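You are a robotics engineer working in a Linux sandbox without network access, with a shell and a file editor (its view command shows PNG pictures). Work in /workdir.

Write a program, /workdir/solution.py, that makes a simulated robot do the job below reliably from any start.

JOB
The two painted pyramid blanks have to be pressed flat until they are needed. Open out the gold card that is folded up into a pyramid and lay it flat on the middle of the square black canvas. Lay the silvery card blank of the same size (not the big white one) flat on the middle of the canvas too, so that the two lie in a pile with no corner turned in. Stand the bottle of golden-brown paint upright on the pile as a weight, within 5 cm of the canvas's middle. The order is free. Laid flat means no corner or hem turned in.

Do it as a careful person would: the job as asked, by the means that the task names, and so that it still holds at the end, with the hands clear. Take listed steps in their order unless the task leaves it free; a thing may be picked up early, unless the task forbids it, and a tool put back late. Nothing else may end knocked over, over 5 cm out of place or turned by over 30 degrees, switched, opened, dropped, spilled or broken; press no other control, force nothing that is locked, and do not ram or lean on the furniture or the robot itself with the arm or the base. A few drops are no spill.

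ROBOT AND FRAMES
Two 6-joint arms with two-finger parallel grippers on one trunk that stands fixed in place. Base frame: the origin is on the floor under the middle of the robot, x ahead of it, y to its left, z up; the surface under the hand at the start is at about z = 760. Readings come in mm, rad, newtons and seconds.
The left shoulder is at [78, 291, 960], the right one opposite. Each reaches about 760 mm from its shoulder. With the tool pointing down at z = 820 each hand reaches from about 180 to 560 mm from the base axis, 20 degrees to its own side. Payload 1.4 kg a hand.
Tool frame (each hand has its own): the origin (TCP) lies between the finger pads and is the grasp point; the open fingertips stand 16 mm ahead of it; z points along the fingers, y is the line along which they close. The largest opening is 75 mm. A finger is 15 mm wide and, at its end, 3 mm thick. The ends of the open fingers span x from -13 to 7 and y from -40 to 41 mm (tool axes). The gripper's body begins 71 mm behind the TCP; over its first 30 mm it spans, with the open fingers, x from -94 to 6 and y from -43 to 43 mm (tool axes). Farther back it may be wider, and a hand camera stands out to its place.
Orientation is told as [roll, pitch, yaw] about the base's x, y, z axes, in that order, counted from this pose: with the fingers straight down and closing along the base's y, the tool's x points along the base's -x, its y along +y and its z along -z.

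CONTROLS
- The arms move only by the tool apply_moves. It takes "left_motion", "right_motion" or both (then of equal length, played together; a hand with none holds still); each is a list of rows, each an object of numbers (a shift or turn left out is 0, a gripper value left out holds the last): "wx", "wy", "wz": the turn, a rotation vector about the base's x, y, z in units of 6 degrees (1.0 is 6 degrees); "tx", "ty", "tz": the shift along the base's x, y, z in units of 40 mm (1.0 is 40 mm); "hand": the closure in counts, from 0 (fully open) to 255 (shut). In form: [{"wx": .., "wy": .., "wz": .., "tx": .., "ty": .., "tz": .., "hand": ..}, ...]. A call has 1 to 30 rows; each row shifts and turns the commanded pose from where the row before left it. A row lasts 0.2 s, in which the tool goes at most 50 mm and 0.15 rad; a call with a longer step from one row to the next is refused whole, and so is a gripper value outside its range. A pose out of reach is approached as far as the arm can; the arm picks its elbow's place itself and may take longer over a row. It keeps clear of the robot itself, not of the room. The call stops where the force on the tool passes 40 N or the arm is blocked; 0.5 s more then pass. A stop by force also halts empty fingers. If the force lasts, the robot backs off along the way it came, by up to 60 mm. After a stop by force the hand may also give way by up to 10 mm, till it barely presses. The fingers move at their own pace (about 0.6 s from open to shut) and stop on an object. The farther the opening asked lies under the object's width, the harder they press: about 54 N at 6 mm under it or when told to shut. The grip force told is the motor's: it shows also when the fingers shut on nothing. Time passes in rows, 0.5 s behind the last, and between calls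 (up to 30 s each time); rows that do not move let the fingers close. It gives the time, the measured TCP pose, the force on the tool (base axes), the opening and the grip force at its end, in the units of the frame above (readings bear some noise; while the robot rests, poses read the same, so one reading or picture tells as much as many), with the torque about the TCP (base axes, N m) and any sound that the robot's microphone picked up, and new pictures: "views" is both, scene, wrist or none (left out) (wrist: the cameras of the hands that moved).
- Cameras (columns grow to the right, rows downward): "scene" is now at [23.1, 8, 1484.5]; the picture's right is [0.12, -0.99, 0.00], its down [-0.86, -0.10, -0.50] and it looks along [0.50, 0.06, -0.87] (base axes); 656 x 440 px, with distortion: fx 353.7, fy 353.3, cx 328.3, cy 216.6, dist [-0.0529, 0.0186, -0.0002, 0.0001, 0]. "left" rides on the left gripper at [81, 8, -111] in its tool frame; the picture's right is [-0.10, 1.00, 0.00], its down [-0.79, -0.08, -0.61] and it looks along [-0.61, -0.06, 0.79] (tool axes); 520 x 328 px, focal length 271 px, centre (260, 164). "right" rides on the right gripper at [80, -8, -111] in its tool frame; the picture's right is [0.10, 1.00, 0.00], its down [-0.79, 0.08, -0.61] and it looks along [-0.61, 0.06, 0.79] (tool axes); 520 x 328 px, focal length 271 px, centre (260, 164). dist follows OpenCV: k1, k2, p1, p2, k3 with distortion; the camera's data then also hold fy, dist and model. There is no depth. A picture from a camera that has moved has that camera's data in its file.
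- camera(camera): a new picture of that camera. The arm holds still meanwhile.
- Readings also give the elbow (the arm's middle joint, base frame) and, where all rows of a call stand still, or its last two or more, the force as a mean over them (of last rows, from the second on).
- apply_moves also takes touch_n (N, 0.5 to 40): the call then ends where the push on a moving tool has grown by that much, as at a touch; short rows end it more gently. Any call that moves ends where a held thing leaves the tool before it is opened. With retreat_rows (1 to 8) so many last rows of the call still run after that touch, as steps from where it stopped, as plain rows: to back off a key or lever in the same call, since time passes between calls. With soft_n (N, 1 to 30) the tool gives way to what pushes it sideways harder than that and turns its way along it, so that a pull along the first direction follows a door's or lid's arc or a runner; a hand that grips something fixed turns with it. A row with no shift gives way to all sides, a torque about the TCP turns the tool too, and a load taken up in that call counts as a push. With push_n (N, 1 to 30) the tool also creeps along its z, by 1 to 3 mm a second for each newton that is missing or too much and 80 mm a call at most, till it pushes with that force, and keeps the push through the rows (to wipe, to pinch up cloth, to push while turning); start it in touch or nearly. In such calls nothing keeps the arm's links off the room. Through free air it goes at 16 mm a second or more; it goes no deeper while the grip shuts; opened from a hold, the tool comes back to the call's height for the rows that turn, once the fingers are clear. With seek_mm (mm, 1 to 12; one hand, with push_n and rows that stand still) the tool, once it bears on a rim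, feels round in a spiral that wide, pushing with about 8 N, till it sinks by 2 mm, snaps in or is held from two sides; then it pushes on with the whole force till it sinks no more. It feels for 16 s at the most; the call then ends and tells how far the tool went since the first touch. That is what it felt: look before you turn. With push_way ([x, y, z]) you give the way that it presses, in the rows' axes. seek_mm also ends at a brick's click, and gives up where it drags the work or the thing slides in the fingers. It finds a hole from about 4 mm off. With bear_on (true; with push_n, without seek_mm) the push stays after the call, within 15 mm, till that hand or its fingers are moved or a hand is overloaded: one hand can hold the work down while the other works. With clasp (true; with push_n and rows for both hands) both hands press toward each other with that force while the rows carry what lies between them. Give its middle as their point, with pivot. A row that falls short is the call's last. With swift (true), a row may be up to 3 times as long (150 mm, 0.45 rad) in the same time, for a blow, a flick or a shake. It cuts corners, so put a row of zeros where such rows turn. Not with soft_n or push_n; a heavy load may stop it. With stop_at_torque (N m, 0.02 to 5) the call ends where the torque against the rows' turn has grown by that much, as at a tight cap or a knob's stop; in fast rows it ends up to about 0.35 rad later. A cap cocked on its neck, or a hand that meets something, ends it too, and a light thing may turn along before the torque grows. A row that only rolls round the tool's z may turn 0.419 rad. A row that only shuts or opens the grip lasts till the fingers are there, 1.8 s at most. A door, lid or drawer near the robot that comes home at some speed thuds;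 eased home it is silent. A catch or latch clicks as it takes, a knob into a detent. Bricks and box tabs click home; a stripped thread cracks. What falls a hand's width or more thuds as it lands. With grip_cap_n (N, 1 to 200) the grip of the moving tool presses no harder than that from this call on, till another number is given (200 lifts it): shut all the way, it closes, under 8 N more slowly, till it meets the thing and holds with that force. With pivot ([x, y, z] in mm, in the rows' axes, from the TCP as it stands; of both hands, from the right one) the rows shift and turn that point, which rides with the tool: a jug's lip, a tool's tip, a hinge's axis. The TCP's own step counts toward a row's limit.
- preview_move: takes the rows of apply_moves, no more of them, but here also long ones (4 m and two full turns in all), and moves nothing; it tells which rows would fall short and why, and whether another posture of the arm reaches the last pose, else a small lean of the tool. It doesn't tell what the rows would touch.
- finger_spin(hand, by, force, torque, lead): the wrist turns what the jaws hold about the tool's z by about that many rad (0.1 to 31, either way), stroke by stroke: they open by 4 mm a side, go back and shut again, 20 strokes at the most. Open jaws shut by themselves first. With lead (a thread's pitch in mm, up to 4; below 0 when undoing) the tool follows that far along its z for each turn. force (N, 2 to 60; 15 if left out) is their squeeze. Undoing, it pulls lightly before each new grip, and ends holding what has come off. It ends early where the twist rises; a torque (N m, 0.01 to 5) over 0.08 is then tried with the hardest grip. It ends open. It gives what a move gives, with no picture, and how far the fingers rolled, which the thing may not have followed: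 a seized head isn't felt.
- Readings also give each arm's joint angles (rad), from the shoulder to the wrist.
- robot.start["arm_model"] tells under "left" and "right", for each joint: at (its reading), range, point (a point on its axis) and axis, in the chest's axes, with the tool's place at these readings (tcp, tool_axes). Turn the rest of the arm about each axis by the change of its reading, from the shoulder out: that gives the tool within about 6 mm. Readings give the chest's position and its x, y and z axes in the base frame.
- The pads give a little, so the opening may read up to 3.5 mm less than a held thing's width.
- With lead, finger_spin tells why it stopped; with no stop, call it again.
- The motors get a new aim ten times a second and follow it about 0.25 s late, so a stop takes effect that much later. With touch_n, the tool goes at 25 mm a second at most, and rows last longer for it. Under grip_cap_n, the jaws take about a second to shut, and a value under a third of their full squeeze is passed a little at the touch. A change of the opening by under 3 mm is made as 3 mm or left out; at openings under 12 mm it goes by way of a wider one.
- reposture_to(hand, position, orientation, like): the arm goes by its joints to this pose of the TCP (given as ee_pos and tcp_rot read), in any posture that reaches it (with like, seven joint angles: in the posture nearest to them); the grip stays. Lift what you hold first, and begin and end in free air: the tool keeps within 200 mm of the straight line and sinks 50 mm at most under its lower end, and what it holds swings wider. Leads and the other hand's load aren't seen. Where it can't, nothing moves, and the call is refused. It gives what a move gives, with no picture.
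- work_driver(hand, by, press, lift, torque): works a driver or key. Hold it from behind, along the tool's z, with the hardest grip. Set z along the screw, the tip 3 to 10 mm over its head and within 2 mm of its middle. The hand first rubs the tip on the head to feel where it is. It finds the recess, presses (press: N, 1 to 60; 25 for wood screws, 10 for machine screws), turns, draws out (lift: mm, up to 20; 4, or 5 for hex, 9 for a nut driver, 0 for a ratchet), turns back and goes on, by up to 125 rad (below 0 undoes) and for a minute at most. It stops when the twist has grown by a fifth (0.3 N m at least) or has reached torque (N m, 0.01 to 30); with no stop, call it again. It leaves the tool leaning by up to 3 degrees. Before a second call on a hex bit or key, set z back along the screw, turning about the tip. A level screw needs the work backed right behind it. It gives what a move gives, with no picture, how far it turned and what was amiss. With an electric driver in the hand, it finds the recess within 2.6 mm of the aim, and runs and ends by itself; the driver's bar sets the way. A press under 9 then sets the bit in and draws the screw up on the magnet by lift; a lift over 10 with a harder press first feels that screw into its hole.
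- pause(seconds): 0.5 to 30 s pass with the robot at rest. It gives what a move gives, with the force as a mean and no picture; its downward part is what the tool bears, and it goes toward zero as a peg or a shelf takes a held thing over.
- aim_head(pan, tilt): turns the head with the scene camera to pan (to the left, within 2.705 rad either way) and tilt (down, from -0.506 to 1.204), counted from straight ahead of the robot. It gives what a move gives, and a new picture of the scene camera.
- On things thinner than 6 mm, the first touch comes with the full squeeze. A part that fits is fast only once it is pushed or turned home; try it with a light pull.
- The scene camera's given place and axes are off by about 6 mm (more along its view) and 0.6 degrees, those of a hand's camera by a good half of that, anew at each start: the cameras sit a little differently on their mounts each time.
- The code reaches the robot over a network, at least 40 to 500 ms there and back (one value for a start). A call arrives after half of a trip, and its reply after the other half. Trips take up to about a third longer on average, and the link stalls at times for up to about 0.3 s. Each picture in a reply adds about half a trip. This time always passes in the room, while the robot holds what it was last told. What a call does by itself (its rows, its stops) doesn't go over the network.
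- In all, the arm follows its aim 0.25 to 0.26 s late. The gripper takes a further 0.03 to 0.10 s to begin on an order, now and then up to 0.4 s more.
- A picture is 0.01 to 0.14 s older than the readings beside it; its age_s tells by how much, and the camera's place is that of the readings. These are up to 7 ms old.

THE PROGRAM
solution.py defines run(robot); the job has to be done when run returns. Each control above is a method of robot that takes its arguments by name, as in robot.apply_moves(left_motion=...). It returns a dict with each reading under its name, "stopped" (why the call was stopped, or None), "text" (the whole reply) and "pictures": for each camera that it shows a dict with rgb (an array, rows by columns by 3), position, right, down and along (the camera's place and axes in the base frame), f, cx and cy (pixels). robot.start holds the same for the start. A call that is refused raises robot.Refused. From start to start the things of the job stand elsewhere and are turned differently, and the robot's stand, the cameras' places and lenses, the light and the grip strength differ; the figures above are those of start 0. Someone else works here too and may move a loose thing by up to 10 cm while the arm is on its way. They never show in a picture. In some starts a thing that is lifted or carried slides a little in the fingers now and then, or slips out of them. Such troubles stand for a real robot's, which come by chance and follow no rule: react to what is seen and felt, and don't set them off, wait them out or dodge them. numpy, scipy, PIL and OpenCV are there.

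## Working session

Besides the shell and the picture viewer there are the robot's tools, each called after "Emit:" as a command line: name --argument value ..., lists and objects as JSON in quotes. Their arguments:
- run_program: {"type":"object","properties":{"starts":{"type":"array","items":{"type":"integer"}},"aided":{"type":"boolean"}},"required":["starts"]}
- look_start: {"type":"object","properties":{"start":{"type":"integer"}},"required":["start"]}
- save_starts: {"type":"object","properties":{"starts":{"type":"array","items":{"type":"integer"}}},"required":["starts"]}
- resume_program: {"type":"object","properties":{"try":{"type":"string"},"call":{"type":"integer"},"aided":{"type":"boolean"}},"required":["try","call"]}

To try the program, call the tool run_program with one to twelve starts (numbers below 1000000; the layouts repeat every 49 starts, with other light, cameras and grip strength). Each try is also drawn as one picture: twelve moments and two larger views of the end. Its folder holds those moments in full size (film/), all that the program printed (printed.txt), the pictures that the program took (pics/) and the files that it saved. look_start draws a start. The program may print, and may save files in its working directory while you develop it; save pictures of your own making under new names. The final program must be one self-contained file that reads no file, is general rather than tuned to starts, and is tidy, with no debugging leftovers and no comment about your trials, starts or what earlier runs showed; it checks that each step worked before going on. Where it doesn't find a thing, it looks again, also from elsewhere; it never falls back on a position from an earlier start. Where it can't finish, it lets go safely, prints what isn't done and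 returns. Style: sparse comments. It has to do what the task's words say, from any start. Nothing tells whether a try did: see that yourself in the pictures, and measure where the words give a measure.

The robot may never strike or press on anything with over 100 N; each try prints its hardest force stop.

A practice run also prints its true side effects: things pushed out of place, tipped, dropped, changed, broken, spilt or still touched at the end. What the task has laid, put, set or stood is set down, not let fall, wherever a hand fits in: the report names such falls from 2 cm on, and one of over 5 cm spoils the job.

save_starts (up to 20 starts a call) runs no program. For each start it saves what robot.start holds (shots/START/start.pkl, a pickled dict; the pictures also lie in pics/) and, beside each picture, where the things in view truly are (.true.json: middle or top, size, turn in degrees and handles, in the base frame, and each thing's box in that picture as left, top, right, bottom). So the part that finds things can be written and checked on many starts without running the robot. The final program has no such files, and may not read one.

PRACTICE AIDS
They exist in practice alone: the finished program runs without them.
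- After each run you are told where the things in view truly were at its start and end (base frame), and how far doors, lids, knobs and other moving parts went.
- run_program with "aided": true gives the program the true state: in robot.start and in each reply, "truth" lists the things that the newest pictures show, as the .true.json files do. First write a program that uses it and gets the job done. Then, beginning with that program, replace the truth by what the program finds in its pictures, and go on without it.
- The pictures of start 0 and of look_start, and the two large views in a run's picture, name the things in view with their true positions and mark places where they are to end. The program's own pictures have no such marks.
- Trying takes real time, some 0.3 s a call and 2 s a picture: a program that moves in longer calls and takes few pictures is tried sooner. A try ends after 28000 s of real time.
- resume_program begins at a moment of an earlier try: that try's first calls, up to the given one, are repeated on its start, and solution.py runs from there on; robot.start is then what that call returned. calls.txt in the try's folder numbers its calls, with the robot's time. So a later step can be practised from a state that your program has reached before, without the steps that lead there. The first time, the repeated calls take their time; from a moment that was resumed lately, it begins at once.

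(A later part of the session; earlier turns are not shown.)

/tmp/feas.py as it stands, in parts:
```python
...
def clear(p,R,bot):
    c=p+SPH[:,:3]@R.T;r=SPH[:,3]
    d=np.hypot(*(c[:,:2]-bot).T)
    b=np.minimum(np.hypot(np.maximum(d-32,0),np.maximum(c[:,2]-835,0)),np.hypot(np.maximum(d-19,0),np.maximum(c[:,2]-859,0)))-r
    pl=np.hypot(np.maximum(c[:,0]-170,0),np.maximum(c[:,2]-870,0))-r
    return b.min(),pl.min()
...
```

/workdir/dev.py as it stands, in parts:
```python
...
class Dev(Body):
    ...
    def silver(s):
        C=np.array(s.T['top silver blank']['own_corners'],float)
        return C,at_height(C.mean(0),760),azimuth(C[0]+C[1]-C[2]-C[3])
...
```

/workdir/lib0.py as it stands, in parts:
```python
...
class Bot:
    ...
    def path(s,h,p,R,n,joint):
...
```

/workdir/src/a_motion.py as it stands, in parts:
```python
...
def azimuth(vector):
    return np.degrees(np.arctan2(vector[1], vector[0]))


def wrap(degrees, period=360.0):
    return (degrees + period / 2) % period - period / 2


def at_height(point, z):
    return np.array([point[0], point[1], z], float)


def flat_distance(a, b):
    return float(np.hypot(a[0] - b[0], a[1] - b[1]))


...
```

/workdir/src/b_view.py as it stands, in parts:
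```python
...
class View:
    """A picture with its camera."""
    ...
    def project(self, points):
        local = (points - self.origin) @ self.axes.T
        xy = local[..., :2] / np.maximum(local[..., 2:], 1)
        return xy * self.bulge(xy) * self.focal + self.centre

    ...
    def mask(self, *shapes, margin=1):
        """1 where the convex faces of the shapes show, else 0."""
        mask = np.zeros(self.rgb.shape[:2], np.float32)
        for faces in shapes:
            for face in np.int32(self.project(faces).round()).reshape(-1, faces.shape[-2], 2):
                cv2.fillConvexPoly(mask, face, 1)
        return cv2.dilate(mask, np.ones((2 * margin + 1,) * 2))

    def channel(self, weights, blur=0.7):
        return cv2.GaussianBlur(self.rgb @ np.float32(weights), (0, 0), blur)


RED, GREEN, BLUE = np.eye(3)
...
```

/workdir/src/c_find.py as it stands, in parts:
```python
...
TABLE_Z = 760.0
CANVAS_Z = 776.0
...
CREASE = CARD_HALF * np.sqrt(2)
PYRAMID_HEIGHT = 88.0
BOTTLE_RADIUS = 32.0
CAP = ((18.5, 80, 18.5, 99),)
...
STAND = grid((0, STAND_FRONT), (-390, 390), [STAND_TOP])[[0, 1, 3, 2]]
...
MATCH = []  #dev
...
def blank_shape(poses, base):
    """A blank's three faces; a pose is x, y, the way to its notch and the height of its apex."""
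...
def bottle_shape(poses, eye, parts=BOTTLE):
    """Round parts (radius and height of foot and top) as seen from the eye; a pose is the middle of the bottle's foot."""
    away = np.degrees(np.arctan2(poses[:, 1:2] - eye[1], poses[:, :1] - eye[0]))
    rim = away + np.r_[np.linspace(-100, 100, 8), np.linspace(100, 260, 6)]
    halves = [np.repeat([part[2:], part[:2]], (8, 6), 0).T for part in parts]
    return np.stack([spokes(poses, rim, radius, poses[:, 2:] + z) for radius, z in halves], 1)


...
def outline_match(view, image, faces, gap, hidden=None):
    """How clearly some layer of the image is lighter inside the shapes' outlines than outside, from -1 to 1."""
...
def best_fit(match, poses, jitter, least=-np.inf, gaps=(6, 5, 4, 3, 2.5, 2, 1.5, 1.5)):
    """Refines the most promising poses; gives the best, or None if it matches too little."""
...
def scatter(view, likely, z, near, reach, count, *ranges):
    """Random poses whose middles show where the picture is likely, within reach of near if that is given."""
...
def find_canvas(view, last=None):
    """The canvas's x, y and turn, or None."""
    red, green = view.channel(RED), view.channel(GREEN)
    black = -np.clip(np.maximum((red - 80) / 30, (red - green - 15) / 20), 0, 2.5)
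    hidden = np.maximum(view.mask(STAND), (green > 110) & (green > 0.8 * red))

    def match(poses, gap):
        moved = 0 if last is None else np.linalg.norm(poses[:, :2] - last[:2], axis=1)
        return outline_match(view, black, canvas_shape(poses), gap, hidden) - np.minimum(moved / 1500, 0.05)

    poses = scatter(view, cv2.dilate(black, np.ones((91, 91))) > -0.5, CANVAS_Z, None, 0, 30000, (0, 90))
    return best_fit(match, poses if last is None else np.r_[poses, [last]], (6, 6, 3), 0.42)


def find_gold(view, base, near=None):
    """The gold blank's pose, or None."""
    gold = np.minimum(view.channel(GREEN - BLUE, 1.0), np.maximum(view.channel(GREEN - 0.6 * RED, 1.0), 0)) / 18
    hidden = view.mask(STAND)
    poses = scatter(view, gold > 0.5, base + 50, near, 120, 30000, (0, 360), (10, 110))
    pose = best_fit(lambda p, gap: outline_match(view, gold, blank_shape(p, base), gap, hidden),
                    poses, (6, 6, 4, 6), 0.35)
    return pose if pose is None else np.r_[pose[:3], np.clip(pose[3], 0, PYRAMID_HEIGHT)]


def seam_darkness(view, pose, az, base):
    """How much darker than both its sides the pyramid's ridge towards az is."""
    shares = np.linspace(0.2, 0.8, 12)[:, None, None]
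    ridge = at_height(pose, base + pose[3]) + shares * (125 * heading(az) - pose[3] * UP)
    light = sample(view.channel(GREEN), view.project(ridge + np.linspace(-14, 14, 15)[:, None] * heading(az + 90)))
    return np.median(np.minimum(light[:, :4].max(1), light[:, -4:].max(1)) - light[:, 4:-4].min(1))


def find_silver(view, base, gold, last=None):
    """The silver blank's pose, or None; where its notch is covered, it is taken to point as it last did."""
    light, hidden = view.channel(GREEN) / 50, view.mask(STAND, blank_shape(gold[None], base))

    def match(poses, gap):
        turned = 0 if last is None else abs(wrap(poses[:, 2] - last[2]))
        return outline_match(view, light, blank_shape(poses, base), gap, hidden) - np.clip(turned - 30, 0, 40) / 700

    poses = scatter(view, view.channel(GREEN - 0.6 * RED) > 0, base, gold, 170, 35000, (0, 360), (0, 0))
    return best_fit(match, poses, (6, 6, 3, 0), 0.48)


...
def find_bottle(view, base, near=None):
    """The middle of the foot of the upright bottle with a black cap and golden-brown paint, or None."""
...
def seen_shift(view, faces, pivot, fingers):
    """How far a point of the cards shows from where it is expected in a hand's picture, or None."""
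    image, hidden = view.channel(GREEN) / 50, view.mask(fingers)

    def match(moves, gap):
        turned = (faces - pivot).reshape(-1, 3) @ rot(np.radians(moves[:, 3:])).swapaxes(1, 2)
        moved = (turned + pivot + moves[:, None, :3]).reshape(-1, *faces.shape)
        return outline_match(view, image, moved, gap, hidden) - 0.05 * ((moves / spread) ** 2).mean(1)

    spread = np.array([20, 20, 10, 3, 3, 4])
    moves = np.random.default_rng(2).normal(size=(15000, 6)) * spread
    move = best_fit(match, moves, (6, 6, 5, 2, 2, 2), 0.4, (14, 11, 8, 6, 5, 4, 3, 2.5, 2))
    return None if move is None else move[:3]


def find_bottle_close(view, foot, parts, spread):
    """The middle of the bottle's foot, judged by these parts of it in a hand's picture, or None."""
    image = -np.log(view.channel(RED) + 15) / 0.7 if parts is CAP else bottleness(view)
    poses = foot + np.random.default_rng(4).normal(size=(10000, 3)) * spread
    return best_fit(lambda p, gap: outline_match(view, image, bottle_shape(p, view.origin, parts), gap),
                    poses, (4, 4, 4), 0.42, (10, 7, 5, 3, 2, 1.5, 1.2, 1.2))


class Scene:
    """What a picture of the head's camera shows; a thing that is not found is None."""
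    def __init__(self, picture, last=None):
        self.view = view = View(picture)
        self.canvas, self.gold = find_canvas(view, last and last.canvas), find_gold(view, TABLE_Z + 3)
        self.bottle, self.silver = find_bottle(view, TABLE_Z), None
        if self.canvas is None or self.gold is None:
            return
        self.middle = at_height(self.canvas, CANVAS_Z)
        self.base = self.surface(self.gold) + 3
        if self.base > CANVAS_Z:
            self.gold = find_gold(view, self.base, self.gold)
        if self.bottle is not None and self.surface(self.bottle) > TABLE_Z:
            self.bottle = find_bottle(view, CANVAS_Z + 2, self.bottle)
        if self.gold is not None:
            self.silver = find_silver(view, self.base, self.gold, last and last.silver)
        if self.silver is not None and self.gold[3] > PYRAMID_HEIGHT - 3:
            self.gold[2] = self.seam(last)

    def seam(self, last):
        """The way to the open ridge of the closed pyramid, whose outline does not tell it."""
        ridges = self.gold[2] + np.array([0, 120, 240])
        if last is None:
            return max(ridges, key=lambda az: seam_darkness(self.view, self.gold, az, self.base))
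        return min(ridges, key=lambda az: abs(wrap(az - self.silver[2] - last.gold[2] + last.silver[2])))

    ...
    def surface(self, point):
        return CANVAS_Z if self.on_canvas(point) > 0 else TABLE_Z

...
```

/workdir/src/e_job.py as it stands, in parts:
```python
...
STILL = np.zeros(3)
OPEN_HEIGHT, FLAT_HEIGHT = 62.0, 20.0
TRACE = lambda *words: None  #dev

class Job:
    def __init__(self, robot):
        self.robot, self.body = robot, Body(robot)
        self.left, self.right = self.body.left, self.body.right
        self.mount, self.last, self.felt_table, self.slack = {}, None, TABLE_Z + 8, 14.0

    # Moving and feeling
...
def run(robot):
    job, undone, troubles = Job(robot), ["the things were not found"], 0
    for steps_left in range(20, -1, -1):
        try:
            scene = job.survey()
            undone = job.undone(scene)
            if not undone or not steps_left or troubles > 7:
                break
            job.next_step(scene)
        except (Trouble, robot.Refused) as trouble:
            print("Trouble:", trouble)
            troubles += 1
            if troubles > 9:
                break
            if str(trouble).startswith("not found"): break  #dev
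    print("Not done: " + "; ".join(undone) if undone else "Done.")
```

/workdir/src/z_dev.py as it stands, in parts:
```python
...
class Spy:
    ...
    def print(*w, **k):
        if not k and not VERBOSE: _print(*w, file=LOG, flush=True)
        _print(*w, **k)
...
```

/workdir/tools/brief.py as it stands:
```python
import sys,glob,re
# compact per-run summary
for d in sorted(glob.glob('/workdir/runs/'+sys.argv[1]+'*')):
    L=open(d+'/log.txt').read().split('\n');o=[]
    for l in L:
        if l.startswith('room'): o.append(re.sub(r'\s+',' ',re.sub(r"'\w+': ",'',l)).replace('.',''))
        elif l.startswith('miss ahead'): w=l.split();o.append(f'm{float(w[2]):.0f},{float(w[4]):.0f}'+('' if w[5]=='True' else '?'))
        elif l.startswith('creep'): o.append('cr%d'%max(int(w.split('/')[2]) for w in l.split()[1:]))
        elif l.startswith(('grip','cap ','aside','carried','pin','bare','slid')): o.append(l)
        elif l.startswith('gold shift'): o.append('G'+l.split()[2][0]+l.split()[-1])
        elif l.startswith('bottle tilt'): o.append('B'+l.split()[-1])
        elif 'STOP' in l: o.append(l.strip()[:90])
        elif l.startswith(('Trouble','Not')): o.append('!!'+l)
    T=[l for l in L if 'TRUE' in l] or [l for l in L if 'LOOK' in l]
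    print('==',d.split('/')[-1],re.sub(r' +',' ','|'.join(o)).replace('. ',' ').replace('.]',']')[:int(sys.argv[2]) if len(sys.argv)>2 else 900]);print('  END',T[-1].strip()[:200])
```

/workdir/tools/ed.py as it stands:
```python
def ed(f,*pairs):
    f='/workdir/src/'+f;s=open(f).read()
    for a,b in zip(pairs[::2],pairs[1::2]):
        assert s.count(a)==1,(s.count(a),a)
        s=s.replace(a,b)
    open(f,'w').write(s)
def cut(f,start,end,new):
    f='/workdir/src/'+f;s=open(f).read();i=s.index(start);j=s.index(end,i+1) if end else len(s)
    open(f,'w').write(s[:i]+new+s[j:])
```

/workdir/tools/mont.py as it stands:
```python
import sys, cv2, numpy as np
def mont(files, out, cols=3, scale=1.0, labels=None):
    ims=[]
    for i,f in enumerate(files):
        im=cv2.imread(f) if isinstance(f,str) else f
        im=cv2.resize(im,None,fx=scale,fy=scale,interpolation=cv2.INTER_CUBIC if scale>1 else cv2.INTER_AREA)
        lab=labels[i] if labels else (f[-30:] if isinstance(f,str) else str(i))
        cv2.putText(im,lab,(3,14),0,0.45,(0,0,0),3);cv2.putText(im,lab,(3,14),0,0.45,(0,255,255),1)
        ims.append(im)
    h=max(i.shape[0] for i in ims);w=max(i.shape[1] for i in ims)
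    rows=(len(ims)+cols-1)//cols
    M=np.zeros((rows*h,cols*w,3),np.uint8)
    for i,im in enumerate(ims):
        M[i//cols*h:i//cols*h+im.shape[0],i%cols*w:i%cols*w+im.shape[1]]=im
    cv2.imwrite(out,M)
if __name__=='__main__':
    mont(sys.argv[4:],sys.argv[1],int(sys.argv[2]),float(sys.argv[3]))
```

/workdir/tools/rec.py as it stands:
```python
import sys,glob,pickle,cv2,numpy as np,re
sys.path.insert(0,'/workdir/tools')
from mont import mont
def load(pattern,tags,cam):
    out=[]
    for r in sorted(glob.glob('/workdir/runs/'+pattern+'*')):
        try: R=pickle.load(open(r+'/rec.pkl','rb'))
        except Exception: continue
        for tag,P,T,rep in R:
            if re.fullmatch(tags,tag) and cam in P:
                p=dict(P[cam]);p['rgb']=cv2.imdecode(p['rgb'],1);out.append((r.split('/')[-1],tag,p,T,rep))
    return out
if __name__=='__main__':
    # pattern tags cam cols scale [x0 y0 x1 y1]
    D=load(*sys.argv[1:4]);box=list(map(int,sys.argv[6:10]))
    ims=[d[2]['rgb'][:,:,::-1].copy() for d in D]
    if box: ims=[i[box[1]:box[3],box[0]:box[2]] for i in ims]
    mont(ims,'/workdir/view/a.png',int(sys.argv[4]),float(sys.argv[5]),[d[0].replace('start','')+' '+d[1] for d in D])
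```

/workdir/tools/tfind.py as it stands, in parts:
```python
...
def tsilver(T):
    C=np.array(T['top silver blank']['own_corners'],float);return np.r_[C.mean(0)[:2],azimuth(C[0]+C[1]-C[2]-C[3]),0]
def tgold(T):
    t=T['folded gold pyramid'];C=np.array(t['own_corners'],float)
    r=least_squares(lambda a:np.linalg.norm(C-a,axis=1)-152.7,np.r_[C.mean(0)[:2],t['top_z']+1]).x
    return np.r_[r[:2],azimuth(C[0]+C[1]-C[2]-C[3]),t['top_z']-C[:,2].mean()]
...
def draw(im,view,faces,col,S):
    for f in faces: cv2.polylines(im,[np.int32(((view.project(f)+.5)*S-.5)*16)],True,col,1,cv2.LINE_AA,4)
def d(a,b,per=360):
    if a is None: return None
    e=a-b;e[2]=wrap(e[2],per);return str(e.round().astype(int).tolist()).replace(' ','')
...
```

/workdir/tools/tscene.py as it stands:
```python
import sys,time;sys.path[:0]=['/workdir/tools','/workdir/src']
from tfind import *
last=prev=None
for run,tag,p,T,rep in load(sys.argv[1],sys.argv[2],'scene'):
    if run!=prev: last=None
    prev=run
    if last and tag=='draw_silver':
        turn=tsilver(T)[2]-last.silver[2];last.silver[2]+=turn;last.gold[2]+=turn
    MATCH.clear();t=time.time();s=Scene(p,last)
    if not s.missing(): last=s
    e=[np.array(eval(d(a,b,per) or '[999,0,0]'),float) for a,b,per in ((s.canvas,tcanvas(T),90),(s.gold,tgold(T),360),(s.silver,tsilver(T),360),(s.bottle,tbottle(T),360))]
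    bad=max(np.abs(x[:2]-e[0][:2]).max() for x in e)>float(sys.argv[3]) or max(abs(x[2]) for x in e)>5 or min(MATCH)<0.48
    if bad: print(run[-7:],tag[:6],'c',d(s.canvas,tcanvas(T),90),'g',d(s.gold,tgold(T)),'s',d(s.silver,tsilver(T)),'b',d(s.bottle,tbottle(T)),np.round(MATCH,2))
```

Emit:
run_program --starts '[80,60,72]' --aided true

```text
start 80: the program ran to its end; ended at 530 s after 271 calls; force stops 0; side effects: none; picture: runs/025_start80/film.png
truly, at the start (base frame, mm): folded gold pyramid middle [676.0, 92.0, 792.0], its own corners [[553.0, 100.0, 767.0], [553.0, 91.0, 767.0], [739.0, -18.0, 762.0], [745.0, 198.0, 762.0]], 73% lying open; middle of the canvas top [276.0, 74.0, 775.0], turned 77.0 degrees; top silver blank middle [622.0, 89.0, 764.0], its own corners [[724.0, -49.0, 764.0], [778.0, 160.0, 761.0], [565.0, 213.0, 767.0], [508.0, 9.0, 766.0]], 100% lying open; gold paint bottle middle [410.0, -191.0, 807.0], turned 68.0 degrees; gold paint cap middle [410.0, -191.0, 849.0], turned 68.0 degrees; black canvas panel middle [276.0, 74.0, 768.0], turned 77.0 degrees; big white pyramid blank middle [514.0, 386.0, 761.0], its own corners [[376.0, 544.0, 762.0], [311.0, 284.0, 761.0], [606.0, 236.0, 764.0], [648.0, 495.0, 765.0]], 100% lying open
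truly, at the end (base frame, mm): folded gold pyramid middle [268.0, 76.0, 777.0], its own corners [[130.0, -21.0, 778.0], [339.0, -77.0, 779.0], [394.0, 131.0, 782.0], [186.0, 187.0, 781.0]], 100% lying open; middle of the canvas top [276.0, 74.0, 775.0], turned 77.0 degrees; top silver blank middle [270.0, 66.0, 777.0], its own corners [[432.0, 124.0, 777.0], [246.0, 235.0, 778.0], [135.0, 46.0, 778.0], [315.0, -67.0, 779.0]], 100% lying open; gold paint bottle middle [258.0, 64.0, 824.0], turned 104.0 degrees; dial middle [240.0, -520.0, 808.0], turned to 0.0 degrees (shut 0.0, open 355.0); small spray bottle trigger middle [270.0, -699.0, 940.0], turned to -0.0 degrees (shut 0.0, open 20.0); small spray bottle middle [260.0, -670.0, 872.0], turned 110.0 degrees; kitchen timer middle [240.0, -520.0, 777.0], turned 100.0 degrees; brush rinsing jar middle [400.0, -550.0, 807.0], turned 90.0 degrees; big white pyramid blank middle [514.0, 386.0, 761.0], its own corners [[376.0, 544.0, 762.0], [311.0, 284.0, 761.0], [606.0, 236.0, 764.0], [648.0, 495.0, 765.0]], 100% lying open; dish of white glue middle [465.0, 675.0, 774.0], turned 90.0 degrees; dish of gold paint middle [540.0, -430.0, 774.0], turned 90.0 degrees; sponge middle [500.0, -660.0, 775.0]; gold paint cap middle [258.0, 64.0, 866.0], turned 104.0 degrees
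truly, parts that move: dial turns from 0 (shut) to 355 (open) degrees: 0 at the start, 0 to 0 on the way, 0 at the end; small spray bottle trigger turns from 0 (shut) to 20 (open) degrees: -0 at the start, -0 to -0 on the way, -0 at the end
Trouble: the bottle was not brought all the way
Trouble: the bottle was not brought all the way
Done.

start 60: the program ran to its end; ended at 243 s after 113 calls; force stops 0; side effects: none; picture: runs/025_start60/film.png
truly, at the start (base frame, mm): folded gold pyramid middle [555.0, 331.0, 792.0], its own corners [[461.0, 250.0, 767.0], [468.0, 243.0, 767.0], [676.0, 298.0, 762.0], [528.0, 454.0, 762.0]], 73% lying open; middle of the canvas top [474.0, -112.0, 775.0], turned 130.0 degrees; top silver blank middle [519.0, 291.0, 764.0], its own corners [[688.0, 265.0, 764.0], [579.0, 451.0, 761.0], [390.0, 339.0, 767.0], [494.0, 153.0, 766.0]], 100% lying open; gold paint bottle middle [672.0, -29.0, 807.0], turned 47.0 degrees; black canvas panel middle [474.0, -112.0, 768.0], turned 130.0 degrees; big white pyramid blank middle [232.0, 424.0, 761.0], its own corners [[23.0, 438.0, 762.0], [160.0, 208.0, 761.0], [403.0, 383.0, 764.0], [249.0, 596.0, 765.0]], 100% lying open; gold paint cap middle [672.0, -29.0, 849.0], turned 47.0 degrees
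truly, at the end (base frame, mm): folded gold pyramid middle [482.0, -109.0, 777.0], its own corners [[314.0, -121.0, 779.0], [464.0, -277.0, 779.0], [619.0, -127.0, 782.0], [470.0, 28.0, 781.0]], 100% lying open; middle of the canvas top [475.0, -112.0, 775.0], turned 130.0 degrees; top silver blank middle [466.0, -119.0, 776.0], its own corners [[637.0, -131.0, 777.0], [512.0, 46.0, 777.0], [334.0, -82.0, 779.0], [453.0, -259.0, 779.0]], 100% lying open; gold paint bottle middle [459.0, -115.0, 824.0], turned 63.0 degrees; big white pyramid blank middle [232.0, 424.0, 761.0], its own corners [[23.0, 438.0, 762.0], [160.0, 208.0, 761.0], [403.0, 383.0, 764.0], [249.0, 596.0, 765.0]], 100% lying open; dish of white glue middle [-7.0, 594.0, 774.0], turned 135.0 degrees; gold paint cap middle [459.0, -115.0, 866.0], turned 63.0 degrees
truly, parts that move: dial turns from 0 (shut) to 355 (open) degrees: 0 at the start, 0 to 0 on the way, 0 at the end
Done.

start 72: the program ran to its end; ended at 864 s after 464 calls; force stops 0; side effects: none; picture: runs/025_start72/film.png
truly, at the start (base frame, mm): folded gold pyramid middle [676.0, 92.0, 792.0], its own corners [[553.0, 100.0, 767.0], [553.0, 91.0, 767.0], [739.0, -18.0, 762.0], [745.0, 198.0, 762.0]], 73% lying open; middle of the canvas top [293.0, 40.0, 775.0], turned 165.0 degrees; top silver blank middle [622.0, 89.0, 764.0], its own corners [[724.0, -49.0, 764.0], [778.0, 160.0, 761.0], [565.0, 214.0, 767.0], [508.0, 9.0, 766.0]], 100% lying open; gold paint bottle middle [392.0, -249.0, 807.0], turned -87.0 degrees; gold paint cap middle [392.0, -249.0, 849.0], turned -87.0 degrees; black canvas panel middle [293.0, 40.0, 768.0], turned 165.0 degrees; big white pyramid blank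 middle [514.0, 386.0, 761.0], its own corners [[375.0, 544.0, 762.0], [311.0, 284.0, 761.0], [606.0, 236.0, 764.0], [648.0, 495.0, 765.0]], 100% lying open
truly, at the end (base frame, mm): folded gold pyramid middle [282.0, 44.0, 782.0], its own corners [[161.0, -71.0, 776.0], [371.0, -97.0, 776.0], [400.0, 116.0, 781.0], [186.0, 143.0, 780.0]], 100% lying open; middle of the canvas top [293.0, 40.0, 775.0], turned 165.0 degrees; top silver blank middle [283.0, 30.0, 777.0], its own corners [[439.0, 99.0, 777.0], [247.0, 198.0, 777.0], [149.0, 1.0, 777.0], [336.0, -99.0, 779.0]], 100% lying open; gold paint bottle middle [364.0, -227.0, 807.0], turned -79.0 degrees; dial middle [240.0, -520.0, 808.0], turned to 0.0 degrees (shut 0.0, open 355.0); small spray bottle trigger middle [271.0, -699.0, 940.0], turned to -0.0 degrees (shut 0.0, open 20.0); kitchen timer middle [240.0, -520.0, 777.0], turned 100.0 degrees; small spray bottle middle [260.0, -670.0, 872.0], turned 110.0 degrees; brush rinsing jar middle [400.0, -550.0, 807.0], turned 90.0 degrees; gold paint cap middle [364.0, -227.0, 849.0], turned -79.0 degrees; dish of gold paint middle [540.0, -430.0, 774.0], turned 90.0 degrees; big white pyramid blank middle [514.0, 386.0, 761.0], its own corners [[375.0, 544.0, 762.0], [311.0, 284.0, 761.0], [606.0, 236.0, 764.0], [648.0, 495.0, 765.0]], 100% lying open; dish of white glue middle [465.0, 675.0, 774.0], turned 90.0 degrees; sponge middle [500.0, -660.0, 775.0]
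truly, parts that move: dial turns from 0 (shut) to 355 (open) degrees: 0 at the start, 0 to 0 on the way, 0 at the end; small spray bottle trigger turns from 0 (shut) to 20 (open) degrees: -0 at the start, -0 to -0 on the way, -0 at the end
Not done: the bottle does not stand on the canvas's middle
```

```bash
cd /workdir; python tools/brief.py 025 1500; grep -E "STOP|bottle over|TRUE" runs/025_start72/log.txt | cut -c1-200 | head -30
```

```text
== 025_start60 bare [ 31 288 -15] -73|room [0 0 0] az 57 bottle gap 36 [75 74 74 73 72 71] {55, 0, 100, -41, 24}|m13,-2|cr9|grip 0.4|carried 0.2|Gl0.62|pin [-41 -50 1] 32|Gr0.74|Gl0.56|slid [ -5 -46 0] [ 0 -46 0]|Gl0.78|B0.46|B0.54|B0.62|B0.57|cap 35.6
  END TRUE can [ 475 -112] sil [10  5] c11 az 35 top 19 open 1.0 gold [ -9 -13] c8 az -136 top 22 open 1.0 w [232 424] bot [-16  -3] z 17.0 tilt 0
== 025_start72 bare [239 -19 -15] -101|room [0 0 0] az 34 bottle gap -23 [ 29 20 44 72 91 103] {18, 0, 23, 121, 20}|aside to [ 405 -345 760]|B0.72|B0.64|B0.84|B0.83|cap 35.9|bare [239 -19 -15] -100|room [0 0 0] az 34 bottle gap 55 [ 29 20 20 38 75 108] {17, 0, 48, 132, 20}|m20,-9|m17,-6|cr10|grip 1.4|carried 1.5|Gl0.71|pin [-11 -62 1] 33|Gr0.69|Gl0.59|slid [ 3 -42 0] [ 0 -38 0]|Gl0.7|B0.72|B0.64|B0.84|B0.84|cap 36.0|aside to [ 360 -225 760]|B0.76|B0.73|B0.8|B0.81|cap 36.0|Gl0.66|B0.67|B0.65|B0.85|B0.84|cap 36.0|aside to [ 360 -225 760]|B0.75|B0.71|B0.8|B0.79|cap 36.0|Gl0.67|B0.71|B0.64|B0.83|B0.84|cap 36.0|aside to [ 360 -225 760]|B0.75|B0.73|B0.81|B0.79|cap 36.0|Gl0.66|B0.7|B0.63|B0.83|B0.85|cap 36.0|aside to [ 360 -225 760]|B0.75|B0.73|B0.8|B0.8|cap 36.0|Gl0.67|B0.7|B0.64|B0.84|B0.84|cap 36.0|aside to [ 360 -225 760]|B0.74|B0.72|B0.82|B0.8|cap 36.0|Gl0.66|B0.69|B0.65|B0.84|B0.84|cap 36.0|aside to [ 360 -225 760]|B0.74|B0.72|B0.82|B0.79|cap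 36.0|Gl0.65|B0.71|B0.63|B0.83|B0.84|cap 36.0|aside to [ 360 -225 760]|B0.72|B0.73|B0.82|B0.79|cap 36.0|Gl0.64|B0.67|B0.64|B0.85|B0.84|cap 36.0|aside to [ 360 -225 760]|B0.75|B0.72|B0.81|B0.8|cap 36.0|!!Not done: the bottle does not stand on the canvas's middle
  END TRUE can [293  40] sil [ 1 10] c14 az 63 top 21 open 1.0 gold [-14 -17] c12 az -97 top 34 open 1.0 w [514 386] bot [  71 -267] z 0.0 tilt 0
== 025_start80 bare [251 -55 -15] -122|room [0 0 0] az 34 bottle gap -37 [ 30 21 15 18 52 110] {26, 0, 16, 167, 16}|aside to [ 465 -315 760]|B0.66|B0.66|B0.83|B0.82|cap 35.6|bare [252 -55 -15] -123|room [0 0 0] az 34 bottle gap 52 [ 31 19 22 86 95 106] {19, 0, 18, 172, 16}|m28,-13|m16,-7|cr8|grip 1.4|carried 1.4|Gl0.66|pin [-11 -53 1] 32|Gr0.63|Gl0.61|slid [ 4 -35 0] [ 3 -33 -0]|Gl0.63|B0.67|B0.66|B0.84|B0.82|cap 36.0|aside to [ 330 -195 760]|B0.66|B0.62|B0.81|B0.79|cap 36.0|Gl0.61|B0.66|B0.66|B0.83|B0.82|B0.83|cap 35.6|STOP call 167 stopped in row 9 (right hand): the held thing left the tool; the commanded p|!!Trouble: the bottle was not brought all the way|Gl0.56|B0.58|B0.58|B0.83|B0.81|B0.81|cap 36.4|aside to [ 330 -195 760]|B0.65|B0.62|B0.82|B0.8|cap 36.4|Gl0.54|B0.67|B0.64|B0.84|B0.84|B0.82|cap 36.4|STOP call 237 stopped in row 9 (right hand): the held thing left the tool; the commanded p|!!Trouble: the bottle was not brought all the way|Gl0.59|B0.56|B0.58|B0.83|B0.83|B0.83|cap 36.4
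  END TRUE can [276  74] sil [ 8 11] c10 az 59 top 19 open 1.0 gold [-14 -19] c8 az -105 top 22 open 1.0 w [514 386] bot [-18 -10] z 17.0 tilt 0
    TRUE can [293  40] sil [351  42] c333 az -15 top 7 open 1.0 gold [388  52] c387 az 178 top 91 open 0.73 w [514 386] bot [  99 -289] z 0.0 tilt 0
bottle over 35.9 55.0 top 776.0
    TRUE can [293  40] sil [351  42] c333 az -15 top 7 open 1.0 gold [388  52] c387 az 178 top 91 open 0.73 w [514 386] bot [ 114 -381] z 0.0 tilt 0
    TRUE can [293  40] sil [-0 15] c12 az 63 top 51 open 1.0 gold [-4 57] c56 az -96 top 100 open 0.77 w [514 386] bot [ 114 -381] z 0.0 tilt 0
    TRUE can [293  40] sil [ 1 15] c11 az 64 top 19 open 1.0 gold [-5 61] c59 az -95 top 101 open 0.79 w [514 386] bot [ 114 -381] z 0.0 tilt 0
    TRUE can [293  40] sil [ 0 14] c13 az 64 top 21 open 1.0 gold [-13  29] c48 az -95 top 50 open 1.0 w [514 386] bot [ 114 -381] z 0.0 tilt 0
    TRUE can [293  40] sil [-1 16] c13 az 64 top 21 open 1.0 gold [-14 -10] c15 az -96 top 41 open 1.0 w [514 386] bot [ 114 -381] z 0.0 tilt 0
bottle over 36.0 55.4 top 798.0
    TRUE can [293  40] sil [-1 16] c13 az 64 top 19 open 1.0 gold [-15 -13] c15 az -96 top 21 open 1.0 w [514 386] bot [-14  -2] z 17.0 tilt 0
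bottle over 36.0 54.8 top 798.0
    TRUE can [293  40] sil [-2 16] c13 az 64 top 21 open 1.0 gold [-15 -12] c16 az -96 top 35 open 1.0 w [514 386] bot [  71 -266] z 0.0 tilt 0
bottle over 36.0 55.4 top 798.0
    TRUE can [293  40] sil [-2 15] c14 az 64 top 20 open 1.0 gold [-16 -14] c16 az -96 top 21 open 1.0 w [514 386] bot [-17  -2] z 17.0 tilt 0
bottle over 36.0 54.6 top 798.0
    TRUE can [293  40] sil [-2 15] c14 az 64 top 21 open 1.0 gold [-16 -13] c16 az -96 top 35 open 1.0 w [514 386] bot [  73 -267] z 0.0 tilt 0
bottle over 36.0 55.5 top 798.0
    TRUE can [293  40] sil [-2 15] c14 az 64 top 19 open 1.0 gold [-17 -13] c17 az -96 top 21 open 1.0 w [514 386] bot [-16  -3] z 17.0 tilt 0
bottle over 36.0 55.2 top 798.0
    TRUE can [293  40] sil [-2 15] c14 az 64 top 21 open 1.0 gold [-17 -12] c17 az -96 top 34 open 1.0 w [514 386] bot [  72 -267] z 0.0 tilt 0
bottle over 36.0 54.8 top 798.0
    TRUE can [293  40] sil [-2 15] c14 az 64 top 20 open 1.0 gold [-17 -14] c17 az -96 top 21 open 1.0 w [514 386] bot [-16  -2] z 17.0 tilt 0
bottle over 36.0 54.9 top 798.0
    TRUE can [293  40] sil [-2 15] c14 az 64 top 21 open 1.0 gold [-17 -13] c17 az -96 top 34 open 1.0 w [514 386] bot [  72 -265] z 0.0 tilt 0
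bottle over 36.0 55.3 top 798.0
    TRUE can [293  40] sil [-2 14] c13 az 64 top 20 open 1.0 gold [-17 -14] c16 az -96 top 21 open 1.0 w [514 386] bot [-17  -4] z 17.0 tilt 0
bottle over 36.0 54.8 top 798.0
    TRUE can [293  40] sil [-1 14] c13 az 64 top 21 open 1.0 gold [-17 -13] c16 az -96 top 34 open 1.0 w [514 386] bot [  72 -266] z 0.0 tilt 0
bottle over 36.0 54.6 top 798.0
    TRUE can [293  40] sil [-1 13] c14 az 64 top 20 open 1.0 gold [-17 -15] c15 az -96 top 21 open 1.0 w [514 386] bot [-16  -3] z 17.0 tilt 0
bottle over 36.0 55.1 top 798.0
```

```bash
cd /workdir; grep -A1 LOOK runs/025_start72/log.txt | grep -B1 "z 17" | cut -c1-170 | head -6;  grep -A1 LOOK runs/025_start80/log.txt | tail -22 | grep -v "^--" | cut -c1-170; python - <<'E'
import sys;sys.path[:0]=['/workdir/tools','/workdir/src']
from tfind import *
D=[d for d in load('025','survey','scene') if d[3]['gold paint bottle']['foot_top_z'][0]>770]
ims=[]
for run,tag,p,T,rep in D[:2]+D[-3:-1]:
    s=Scene(p);v=s.view;S=3
    im=cv2.resize(p['rgb'][:,:,::-1],None,fx=S,fy=S,interpolation=cv2.INTER_CUBIC)
    draw(im,v,blank_shape(s.gold[None],s.base)[0],(255,100,0),S)
    u=v.project(s.middle)*S;x,y=int(u[0]),min(int(u[1]),440*S-220)
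    ims.append(im[y-230:y+190,x-200:x+200])
mont(ims,'/workdir/view/a.png',4,1,['']*len(ims))
E
```

```text
[3] LOOK can [284.  35.  75.] sil [357, 48, 344, 0] gold [392, 56, 177, 88] bot [105, -292, 760] [0.65 0.81 0.8  0.76]
    TRUE can [293  40] sil [351  42] c333 az -15 top 7 open 1.0 gold [388  52] c387 az 178 top 91 open 0.73 w [514 386] bot [  99 -289] z 0.0 tilt 0
--
[20] LOOK can [284.  34.  75.] sil [357, 48, 344, 0] gold [392, 56, 177, 88] bot [120, -386, 760] [0.65 0.81 0.88 0.76]
    TRUE can [293  40] sil [351  42] c333 az -15 top 7 open 1.0 gold [388  52] c387 az 178 top 91 open 0.73 w [514 386] bot [ 114 -381] z 0.0 tilt 0
--
    TRUE can [276  74] sil [ 9 18] c4 az 58 top 21 open 1.0 gold [-7 -4] c15 az -108 top 48 open 1.0 w [514 386] bot [ 186 -391] z 0.0 tilt 0
[132] LOOK can [272.  68.  78.] sil [7, 20, 57, 0] gold [39, -5, 284, 88] bot [-16, -1, 778] [0.6  0.39 0.78 0.37 0.8  0.56]
    TRUE can [276  74] sil [ 8 17] c5 az 58 top 19 open 1.0 gold [-10  -8] c12 az -107 top 22 open 1.0 w [514 386] bot [-16  -1] z 17.0 tilt 0
[149] LOOK can [272.  68.  78.] sil [8, 18, 59, 0] gold [-8, -5, 254, 19] bot [63, -268, 760] [0.6  0.6  0.71 0.61 0.55]
    TRUE can [276  74] sil [ 8 17] c5 az 58 top 21 open 1.0 gold [-9 -7] c13 az -107 top 36 open 1.0 w [514 386] bot [  58 -272] z 0.0 tilt 0
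[172] LOOK can [272.  68.  78.] sil [7, 18, 59, 0] gold [-10, -6, 254, 25] bot [47, -218, 760] [0.6  0.61 0.69 0.59 0.56]
    TRUE can [276  74] sil [ 7 17] c6 az 59 top 21 open 1.0 gold [-11  -7] c13 az -106 top 41 open 1.0 w [514 386] bot [  42 -222] z 0.0 tilt 0
[201] LOOK can [272.  68.  77.] sil [5, 17, 58, 0] gold [37, -17, 285, 88] bot [-10, -2, 778] [0.6  0.39 0.78 0.38 0.78 0.57]
    TRUE can [276  74] sil [ 7 15] c7 az 59 top 19 open 1.0 gold [-11 -13] c9 az -106 top 21 open 1.0 w [514 386] bot [-11  -2] z 17.0 tilt 0
[218] LOOK can [272.  68.  78.] sil [9, 14, 60, 0] gold [-8, -10, 254, 16] bot [61, -267, 760] [0.6  0.61 0.7  0.6  0.55]
    TRUE can [276  74] sil [ 8 15] c7 az 59 top 21 open 1.0 gold [-10 -11] c9 az -106 top 35 open 1.0 w [514 386] bot [  56 -272] z 0.0 tilt 0
[242] LOOK can [269.  68.  78.] sil [11, 11, 59, 0] gold [-8, -13, 255, 22] bot [38, -218, 760] [0.6  0.6  0.68 0.59 0.56]
    TRUE can [276  74] sil [ 8 11] c9 az 59 top 21 open 1.0 gold [-11 -14] c8 az -105 top 40 open 1.0 w [514 386] bot [  31 -223] z 0.0 tilt 0
[271] LOOK can [270.  68.  78.] sil [11, 10, 60, 0] gold [-10, -18, 256, 10] bot [-18, -9, 778] [0.6  0.41 0.75 0.52 0.78 0.56]
    TRUE can [276  74] sil [ 8 11] c10 az 59 top 19 open 1.0 gold [-14 -19] c8 az -105 top 22 open 1.0 w [514 386] bot [-18 -10] z 17.0 tilt 0
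```

View /workdir/view/a.png

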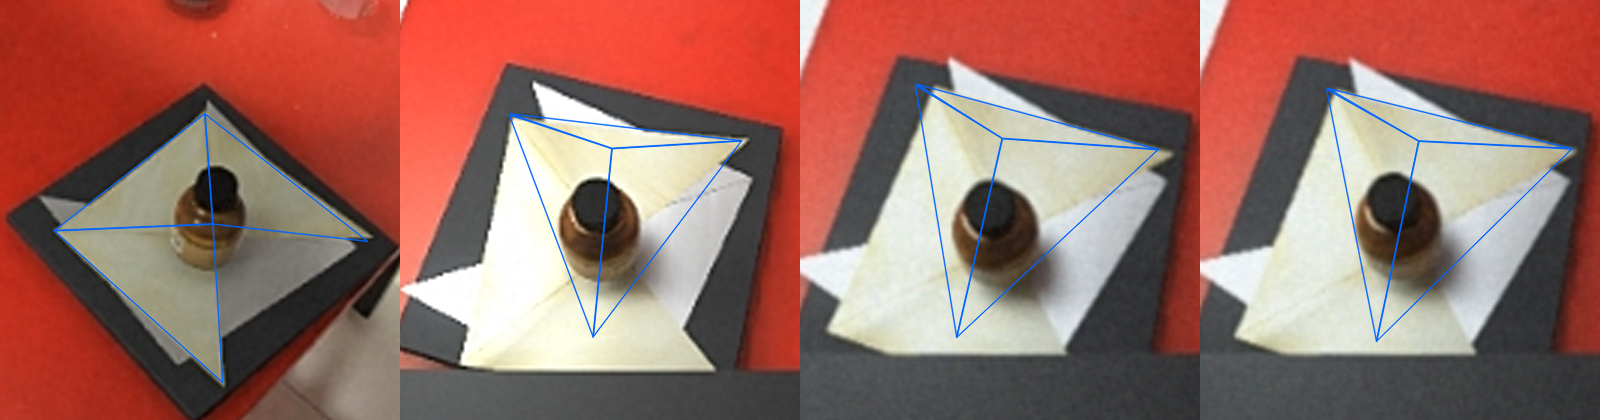

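```bash
cd /workdir; python - <<'E'
import sys;sys.path.insert(0,'/workdir/tools')
from ed import *
cut('c_find.py','def find_gold','def seam_darkness','''def around(pose, spread, count=3000):
    """Random poses near one that is known, if any is."""
    return np.empty((0, len(spread))) if pose is None else np.random.default_rng(5).normal(pose, spread, (count, len(spread)))


def find_gold(view, base, hidden, last=None):
    """The gold blank's pose, or None."""
    gold = np.minimum(view.channel(GREEN - BLUE, 1.0), np.maximum(view.channel(GREEN - 0.6 * RED, 1.0), 0)) / 18
    image = gold + np.clip((view.channel(GREEN) - 110) / 120, 0, 0.4)
    poses = scatter(view, cv2.dilate(gold, np.ones((9, 9))) > 0.5, base + 40, None, 0, 30000, (0, 360), (0, 100))
    pose = best_fit(lambda p, gap: outline_match(view, image, blank_shape(p, base), gap, hidden),
                    np.r_[poses, around(last, (20, 20, 8, 25))], (6, 6, 4, 6), 0.4)
    return pose if pose is None else np.r_[pose[:3], np.clip(pose[3], 0, PYRAMID_HEIGHT)]


''')
ed('c_find.py','def find_silver(view, base, gold, last=None):','def find_silver(view, base, hidden, gold, last=None):',
'view.channel(GREEN) / 50, view.mask(STAND, blank_shape(gold[None], base))','view.channel(GREEN) / 50, np.maximum(hidden, view.mask(blank_shape(gold[None], base)))',
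'best_fit(match, poses, (6, 6, 3, 0), 0.48)','best_fit(match, np.r_[poses, around(last, (15, 15, 6, 0))], (6, 6, 3, 0), 0.45)',
'poses if last is None else np.r_[poses, [last]]','np.r_[poses, around(last, (8, 8, 3))]',
'    poses = foot + np.random.default_rng(4).normal(size=(10000, 3)) * spread\n','    poses = around(foot, [spread] * 3, 10000)\n',
'''    moves = np.random.default_rng(2).normal(size=(15000, 6)) * spread
    move = best_fit(match, moves,''','''    move = best_fit(match, around(0, spread, 15000),''')
cut('c_find.py','''        self.canvas, self.gold = find_canvas''','''        if self.silver is not None and self.gold[3]''','''        self.canvas, self.bottle = find_canvas(view, last and last.canvas), find_bottle(view, TABLE_Z)
        self.gold = self.silver = None
        if self.canvas is None:
            return
        self.middle, self.base = at_height(self.canvas, CANVAS_Z), TABLE_Z + 3
        if self.bottle is not None and self.surface(self.bottle) > TABLE_Z:
            self.bottle = find_bottle(view, CANVAS_Z + 2, self.bottle)
        hidden = view.mask(STAND, *([] if self.bottle is None else bottle_shape(self.bottle[None], view.origin)), margin=2)
        self.gold = find_gold(view, self.base, hidden, last and last.gold)
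        if self.gold is not None and self.surface(self.gold) > TABLE_Z:
            self.base = CANVAS_Z + 3
            self.gold = find_gold(view, self.base, hidden, self.gold)
        if self.gold is not None:
            self.silver = find_silver(view, self.base, hidden, self.gold, last and last.silver)
''')
s=open('/workdir/tools/tscene.py').read()
s=s.replace("if last and tag=='draw_silver':","if last and abs(wrap(tsilver(T)[2]-last.silver[2]))>15:").replace("    if bad:","    ALL.append([MATCH[0],MATCH[1],MATCH[-2],MATCH[-1]])\n    if bad or abs(e[1][-1])>12:").replace("last=prev=None","last=prev=None;ALL=[]")+"print(len(ALL),np.min(ALL,0).round(2),np.percentile(ALL,10,axis=0).round(2))\n"
open('/workdir/tools/tscene.py','w').write(s)
E
python tools/tscene.py '02[45]' 'survey' 12
```

```text
start80 survey c [-5,-5,1] g [-22,-13,0,5] s [-2,-7,-1,0] b [1,0,0] [0.55 0.79 0.74 0.68 0.69]
start80 survey c [-10,-5,2] g [-6,-4,0,1] s [-2,-5,0,0] b [1,0,0] [0.48 0.78 0.84 0.82 0.57]
start87 survey c [2,-3,0] g [8,5,118,2] s [5,3,0,0] b [10,-3,0] [0.84 0.77 0.69 0.74]
start72 survey c [-9,-6,0] g [42,-2,29,86] s [-8,-5,0,0] b [-10,-4,1] [0.64 0.72 0.76 0.52 0.51 0.56]
64 [0.48 0.62 0.51 0.5 ] [0.57 0.68 0.57 0.56]
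```

```bash
cd /workdir; python - <<'E'
import sys;sys.path[:0]=['/workdir/tools','/workdir/src']
from tfind import *
seen=set();ims=[]
for run,tag,p,T,rep in load('02[1-5]','survey','scene'):
    if run[4:] in seen: continue
    seen.add(run[4:]);v=View(p);g=find_gold(v,763,v.mask(STAND));t=tgold(T)
    az=min(g[2]+np.array([0,120,240]),key=lambda a:abs(wrap(a-t[2])))
    print(run,round(g[3]),[round(float(seam_darkness(v,g,az+k,763))) for k in (0,120,240)])
    S=5;im=cv2.resize(p['rgb'][:,:,::-1],None,fx=S,fy=S,interpolation=cv2.INTER_CUBIC);u=np.int32(v.project(at_height(g,780))*S)
    ims.append(im[u[1]-150:u[1]+170,u[0]-190:u[0]+190])
D=[d for d in load('025_start72','survey','scene') if d[3]['gold paint bottle']['foot_top_z'][0]>770]
for run,tag,p,T,rep in D[:3]:
    v=View(p);b=find_bottle(v,778);h=v.mask(STAND,*bottle_shape(b[None],v.origin),margin=2);MATCH.clear()
    t=tgold(T)+[-9,-6,0,0];g=find_gold(v,779,h,t);print(d(g,t),MATCH)
gold = np.minimum(v.channel(GREEN - BLUE, 1.0), np.maximum(v.channel(GREEN - 0.6 * RED, 1.0), 0)) / 18
im=cv2.resize(np.uint8(np.clip(gold*80+60,0,255)*(1-h/2)),None,fx=2.4,fy=2.4)[...,None].repeat(3,2);u=np.int32(v.project(at_height(t,780))*2.4);ims.append(im[u[1]-200:u[1]+120,u[0]-190:u[0]+190])
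mont(ims,'/workdir/view/a.png',4,0.8,['']*len(ims))
E
```

```text
021_start0 88 [11, -4, -7]
023_start50 88 [28, -4, -5]
023_start54 88 [34, -4, -10]
023_start66 88 [17, -5, -8]
023_start97 88 [32, -9, -12]
024_start60 88 [32, -8, -10]
024_start80 88 [19, -3, -6]
024_start87 88 [-7, -3, -5]
025_start72 88 [22, -5, -15]
[3,5,0,-2] [np.float32(0.5736261)]
[3,4,0,-1] [np.float32(0.5753452)]
[4,5,0,-2] [np.float32(0.56778055)]
```

View /workdir/view/a.png

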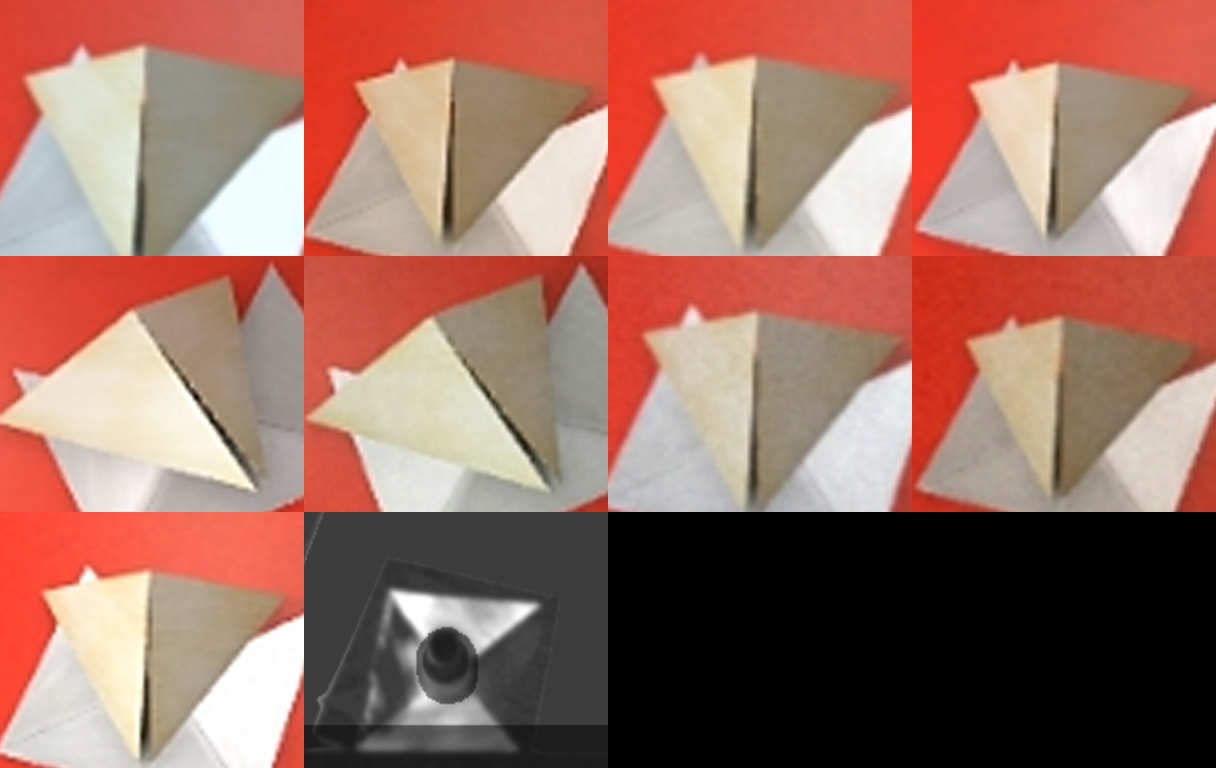

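```bash
cd /workdir; python - <<'E'
import sys;sys.path.insert(0,'/workdir/tools')
from ed import *
ed('c_find.py','''    poses = scatter(view, cv2.dilate(gold, np.ones((9, 9))) > 0.5, base + 40, None, 0, 30000, (0, 360), (0, 100))
    pose = best_fit(lambda p, gap: outline_match(view, image, blank_shape(p, base), gap, hidden),
                    np.r_[poses, around(last, (20, 20, 8, 25))], (6, 6, 4, 6), 0.4)
''','''
    def match(poses, gap):
        closed_again = last is not None and last[3] < OPEN_HEIGHT and poses[:, 3] > OPEN_HEIGHT
        return outline_match(view, image, blank_shape(poses, base), gap, hidden) - 0.15 * closed_again

    poses = scatter(view, cv2.dilate(gold, np.ones((9, 9))) > 0.5, base + 40, None, 0, 30000, (0, 360), (0, 100))
    pose = best_fit(match, np.r_[poses, around(last, (20, 20, 8, 25))], (6, 6, 4, 6), 0.4)
''','PYRAMID_HEIGHT = 88.0\n','PYRAMID_HEIGHT, OPEN_HEIGHT, FLAT_HEIGHT = 88.0, 62.0, 20.0\n',
'np.linspace(0.2, 0.8, 12)','np.linspace(0.5, 0.9, 12)','np.linspace(-14, 14, 15)','np.linspace(-21, 21, 15)',
'''            return max(ridges, key=lambda az: seam_darkness(self.view, self.gold, az, self.base))''',
'''            facing = azimuth(self.view.origin[:2] - self.gold[:2])
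            return max(ridges, key=lambda az: seam_darkness(self.view, self.gold, az, self.base) - abs(wrap(az - facing)) / 8)''')
ed('e_job.py','OPEN_HEIGHT, FLAT_HEIGHT = 62.0, 20.0\n','',
'self.slack = {}, None, TABLE_Z + 8, 14.0','self.slack = {}, None, TABLE_Z + 8, 14.0\n        self.restarts = 0',
'''            if not undone or not steps_left or troubles > 7:
                break
''','''            if flat_distance(scene.bottle, scene.middle) < 45:
                weighings += 1
            if not undone or weighings > 2 or not steps_left or troubles > 7:
                break
''','job, undone, troubles = Job(robot), ["the things were not found"], 0','job, undone, troubles, weighings = Job(robot), ["the things were not found"], 0, 0')
ed('e_job.py','\n        self.restarts = 0','')
E
python tools/tscene.py '02[45]' 'survey' 12; python build.py; python tools/rec.py 025_start80 take_bottle right 6 0.5
```

```text
start80 survey c [-5,-5,1] g [-22,-13,0,5] s [-2,-7,-1,0] b [1,0,0] [0.55 0.79 0.74 0.68 0.69]
start80 survey c [-10,-5,2] g [-6,-4,0,1] s [-2,-5,0,0] b [1,0,0] [0.48 0.78 0.84 0.82 0.57]
64 [0.48 0.62 0.51 0.5 ] [0.57 0.68 0.57 0.56]
```

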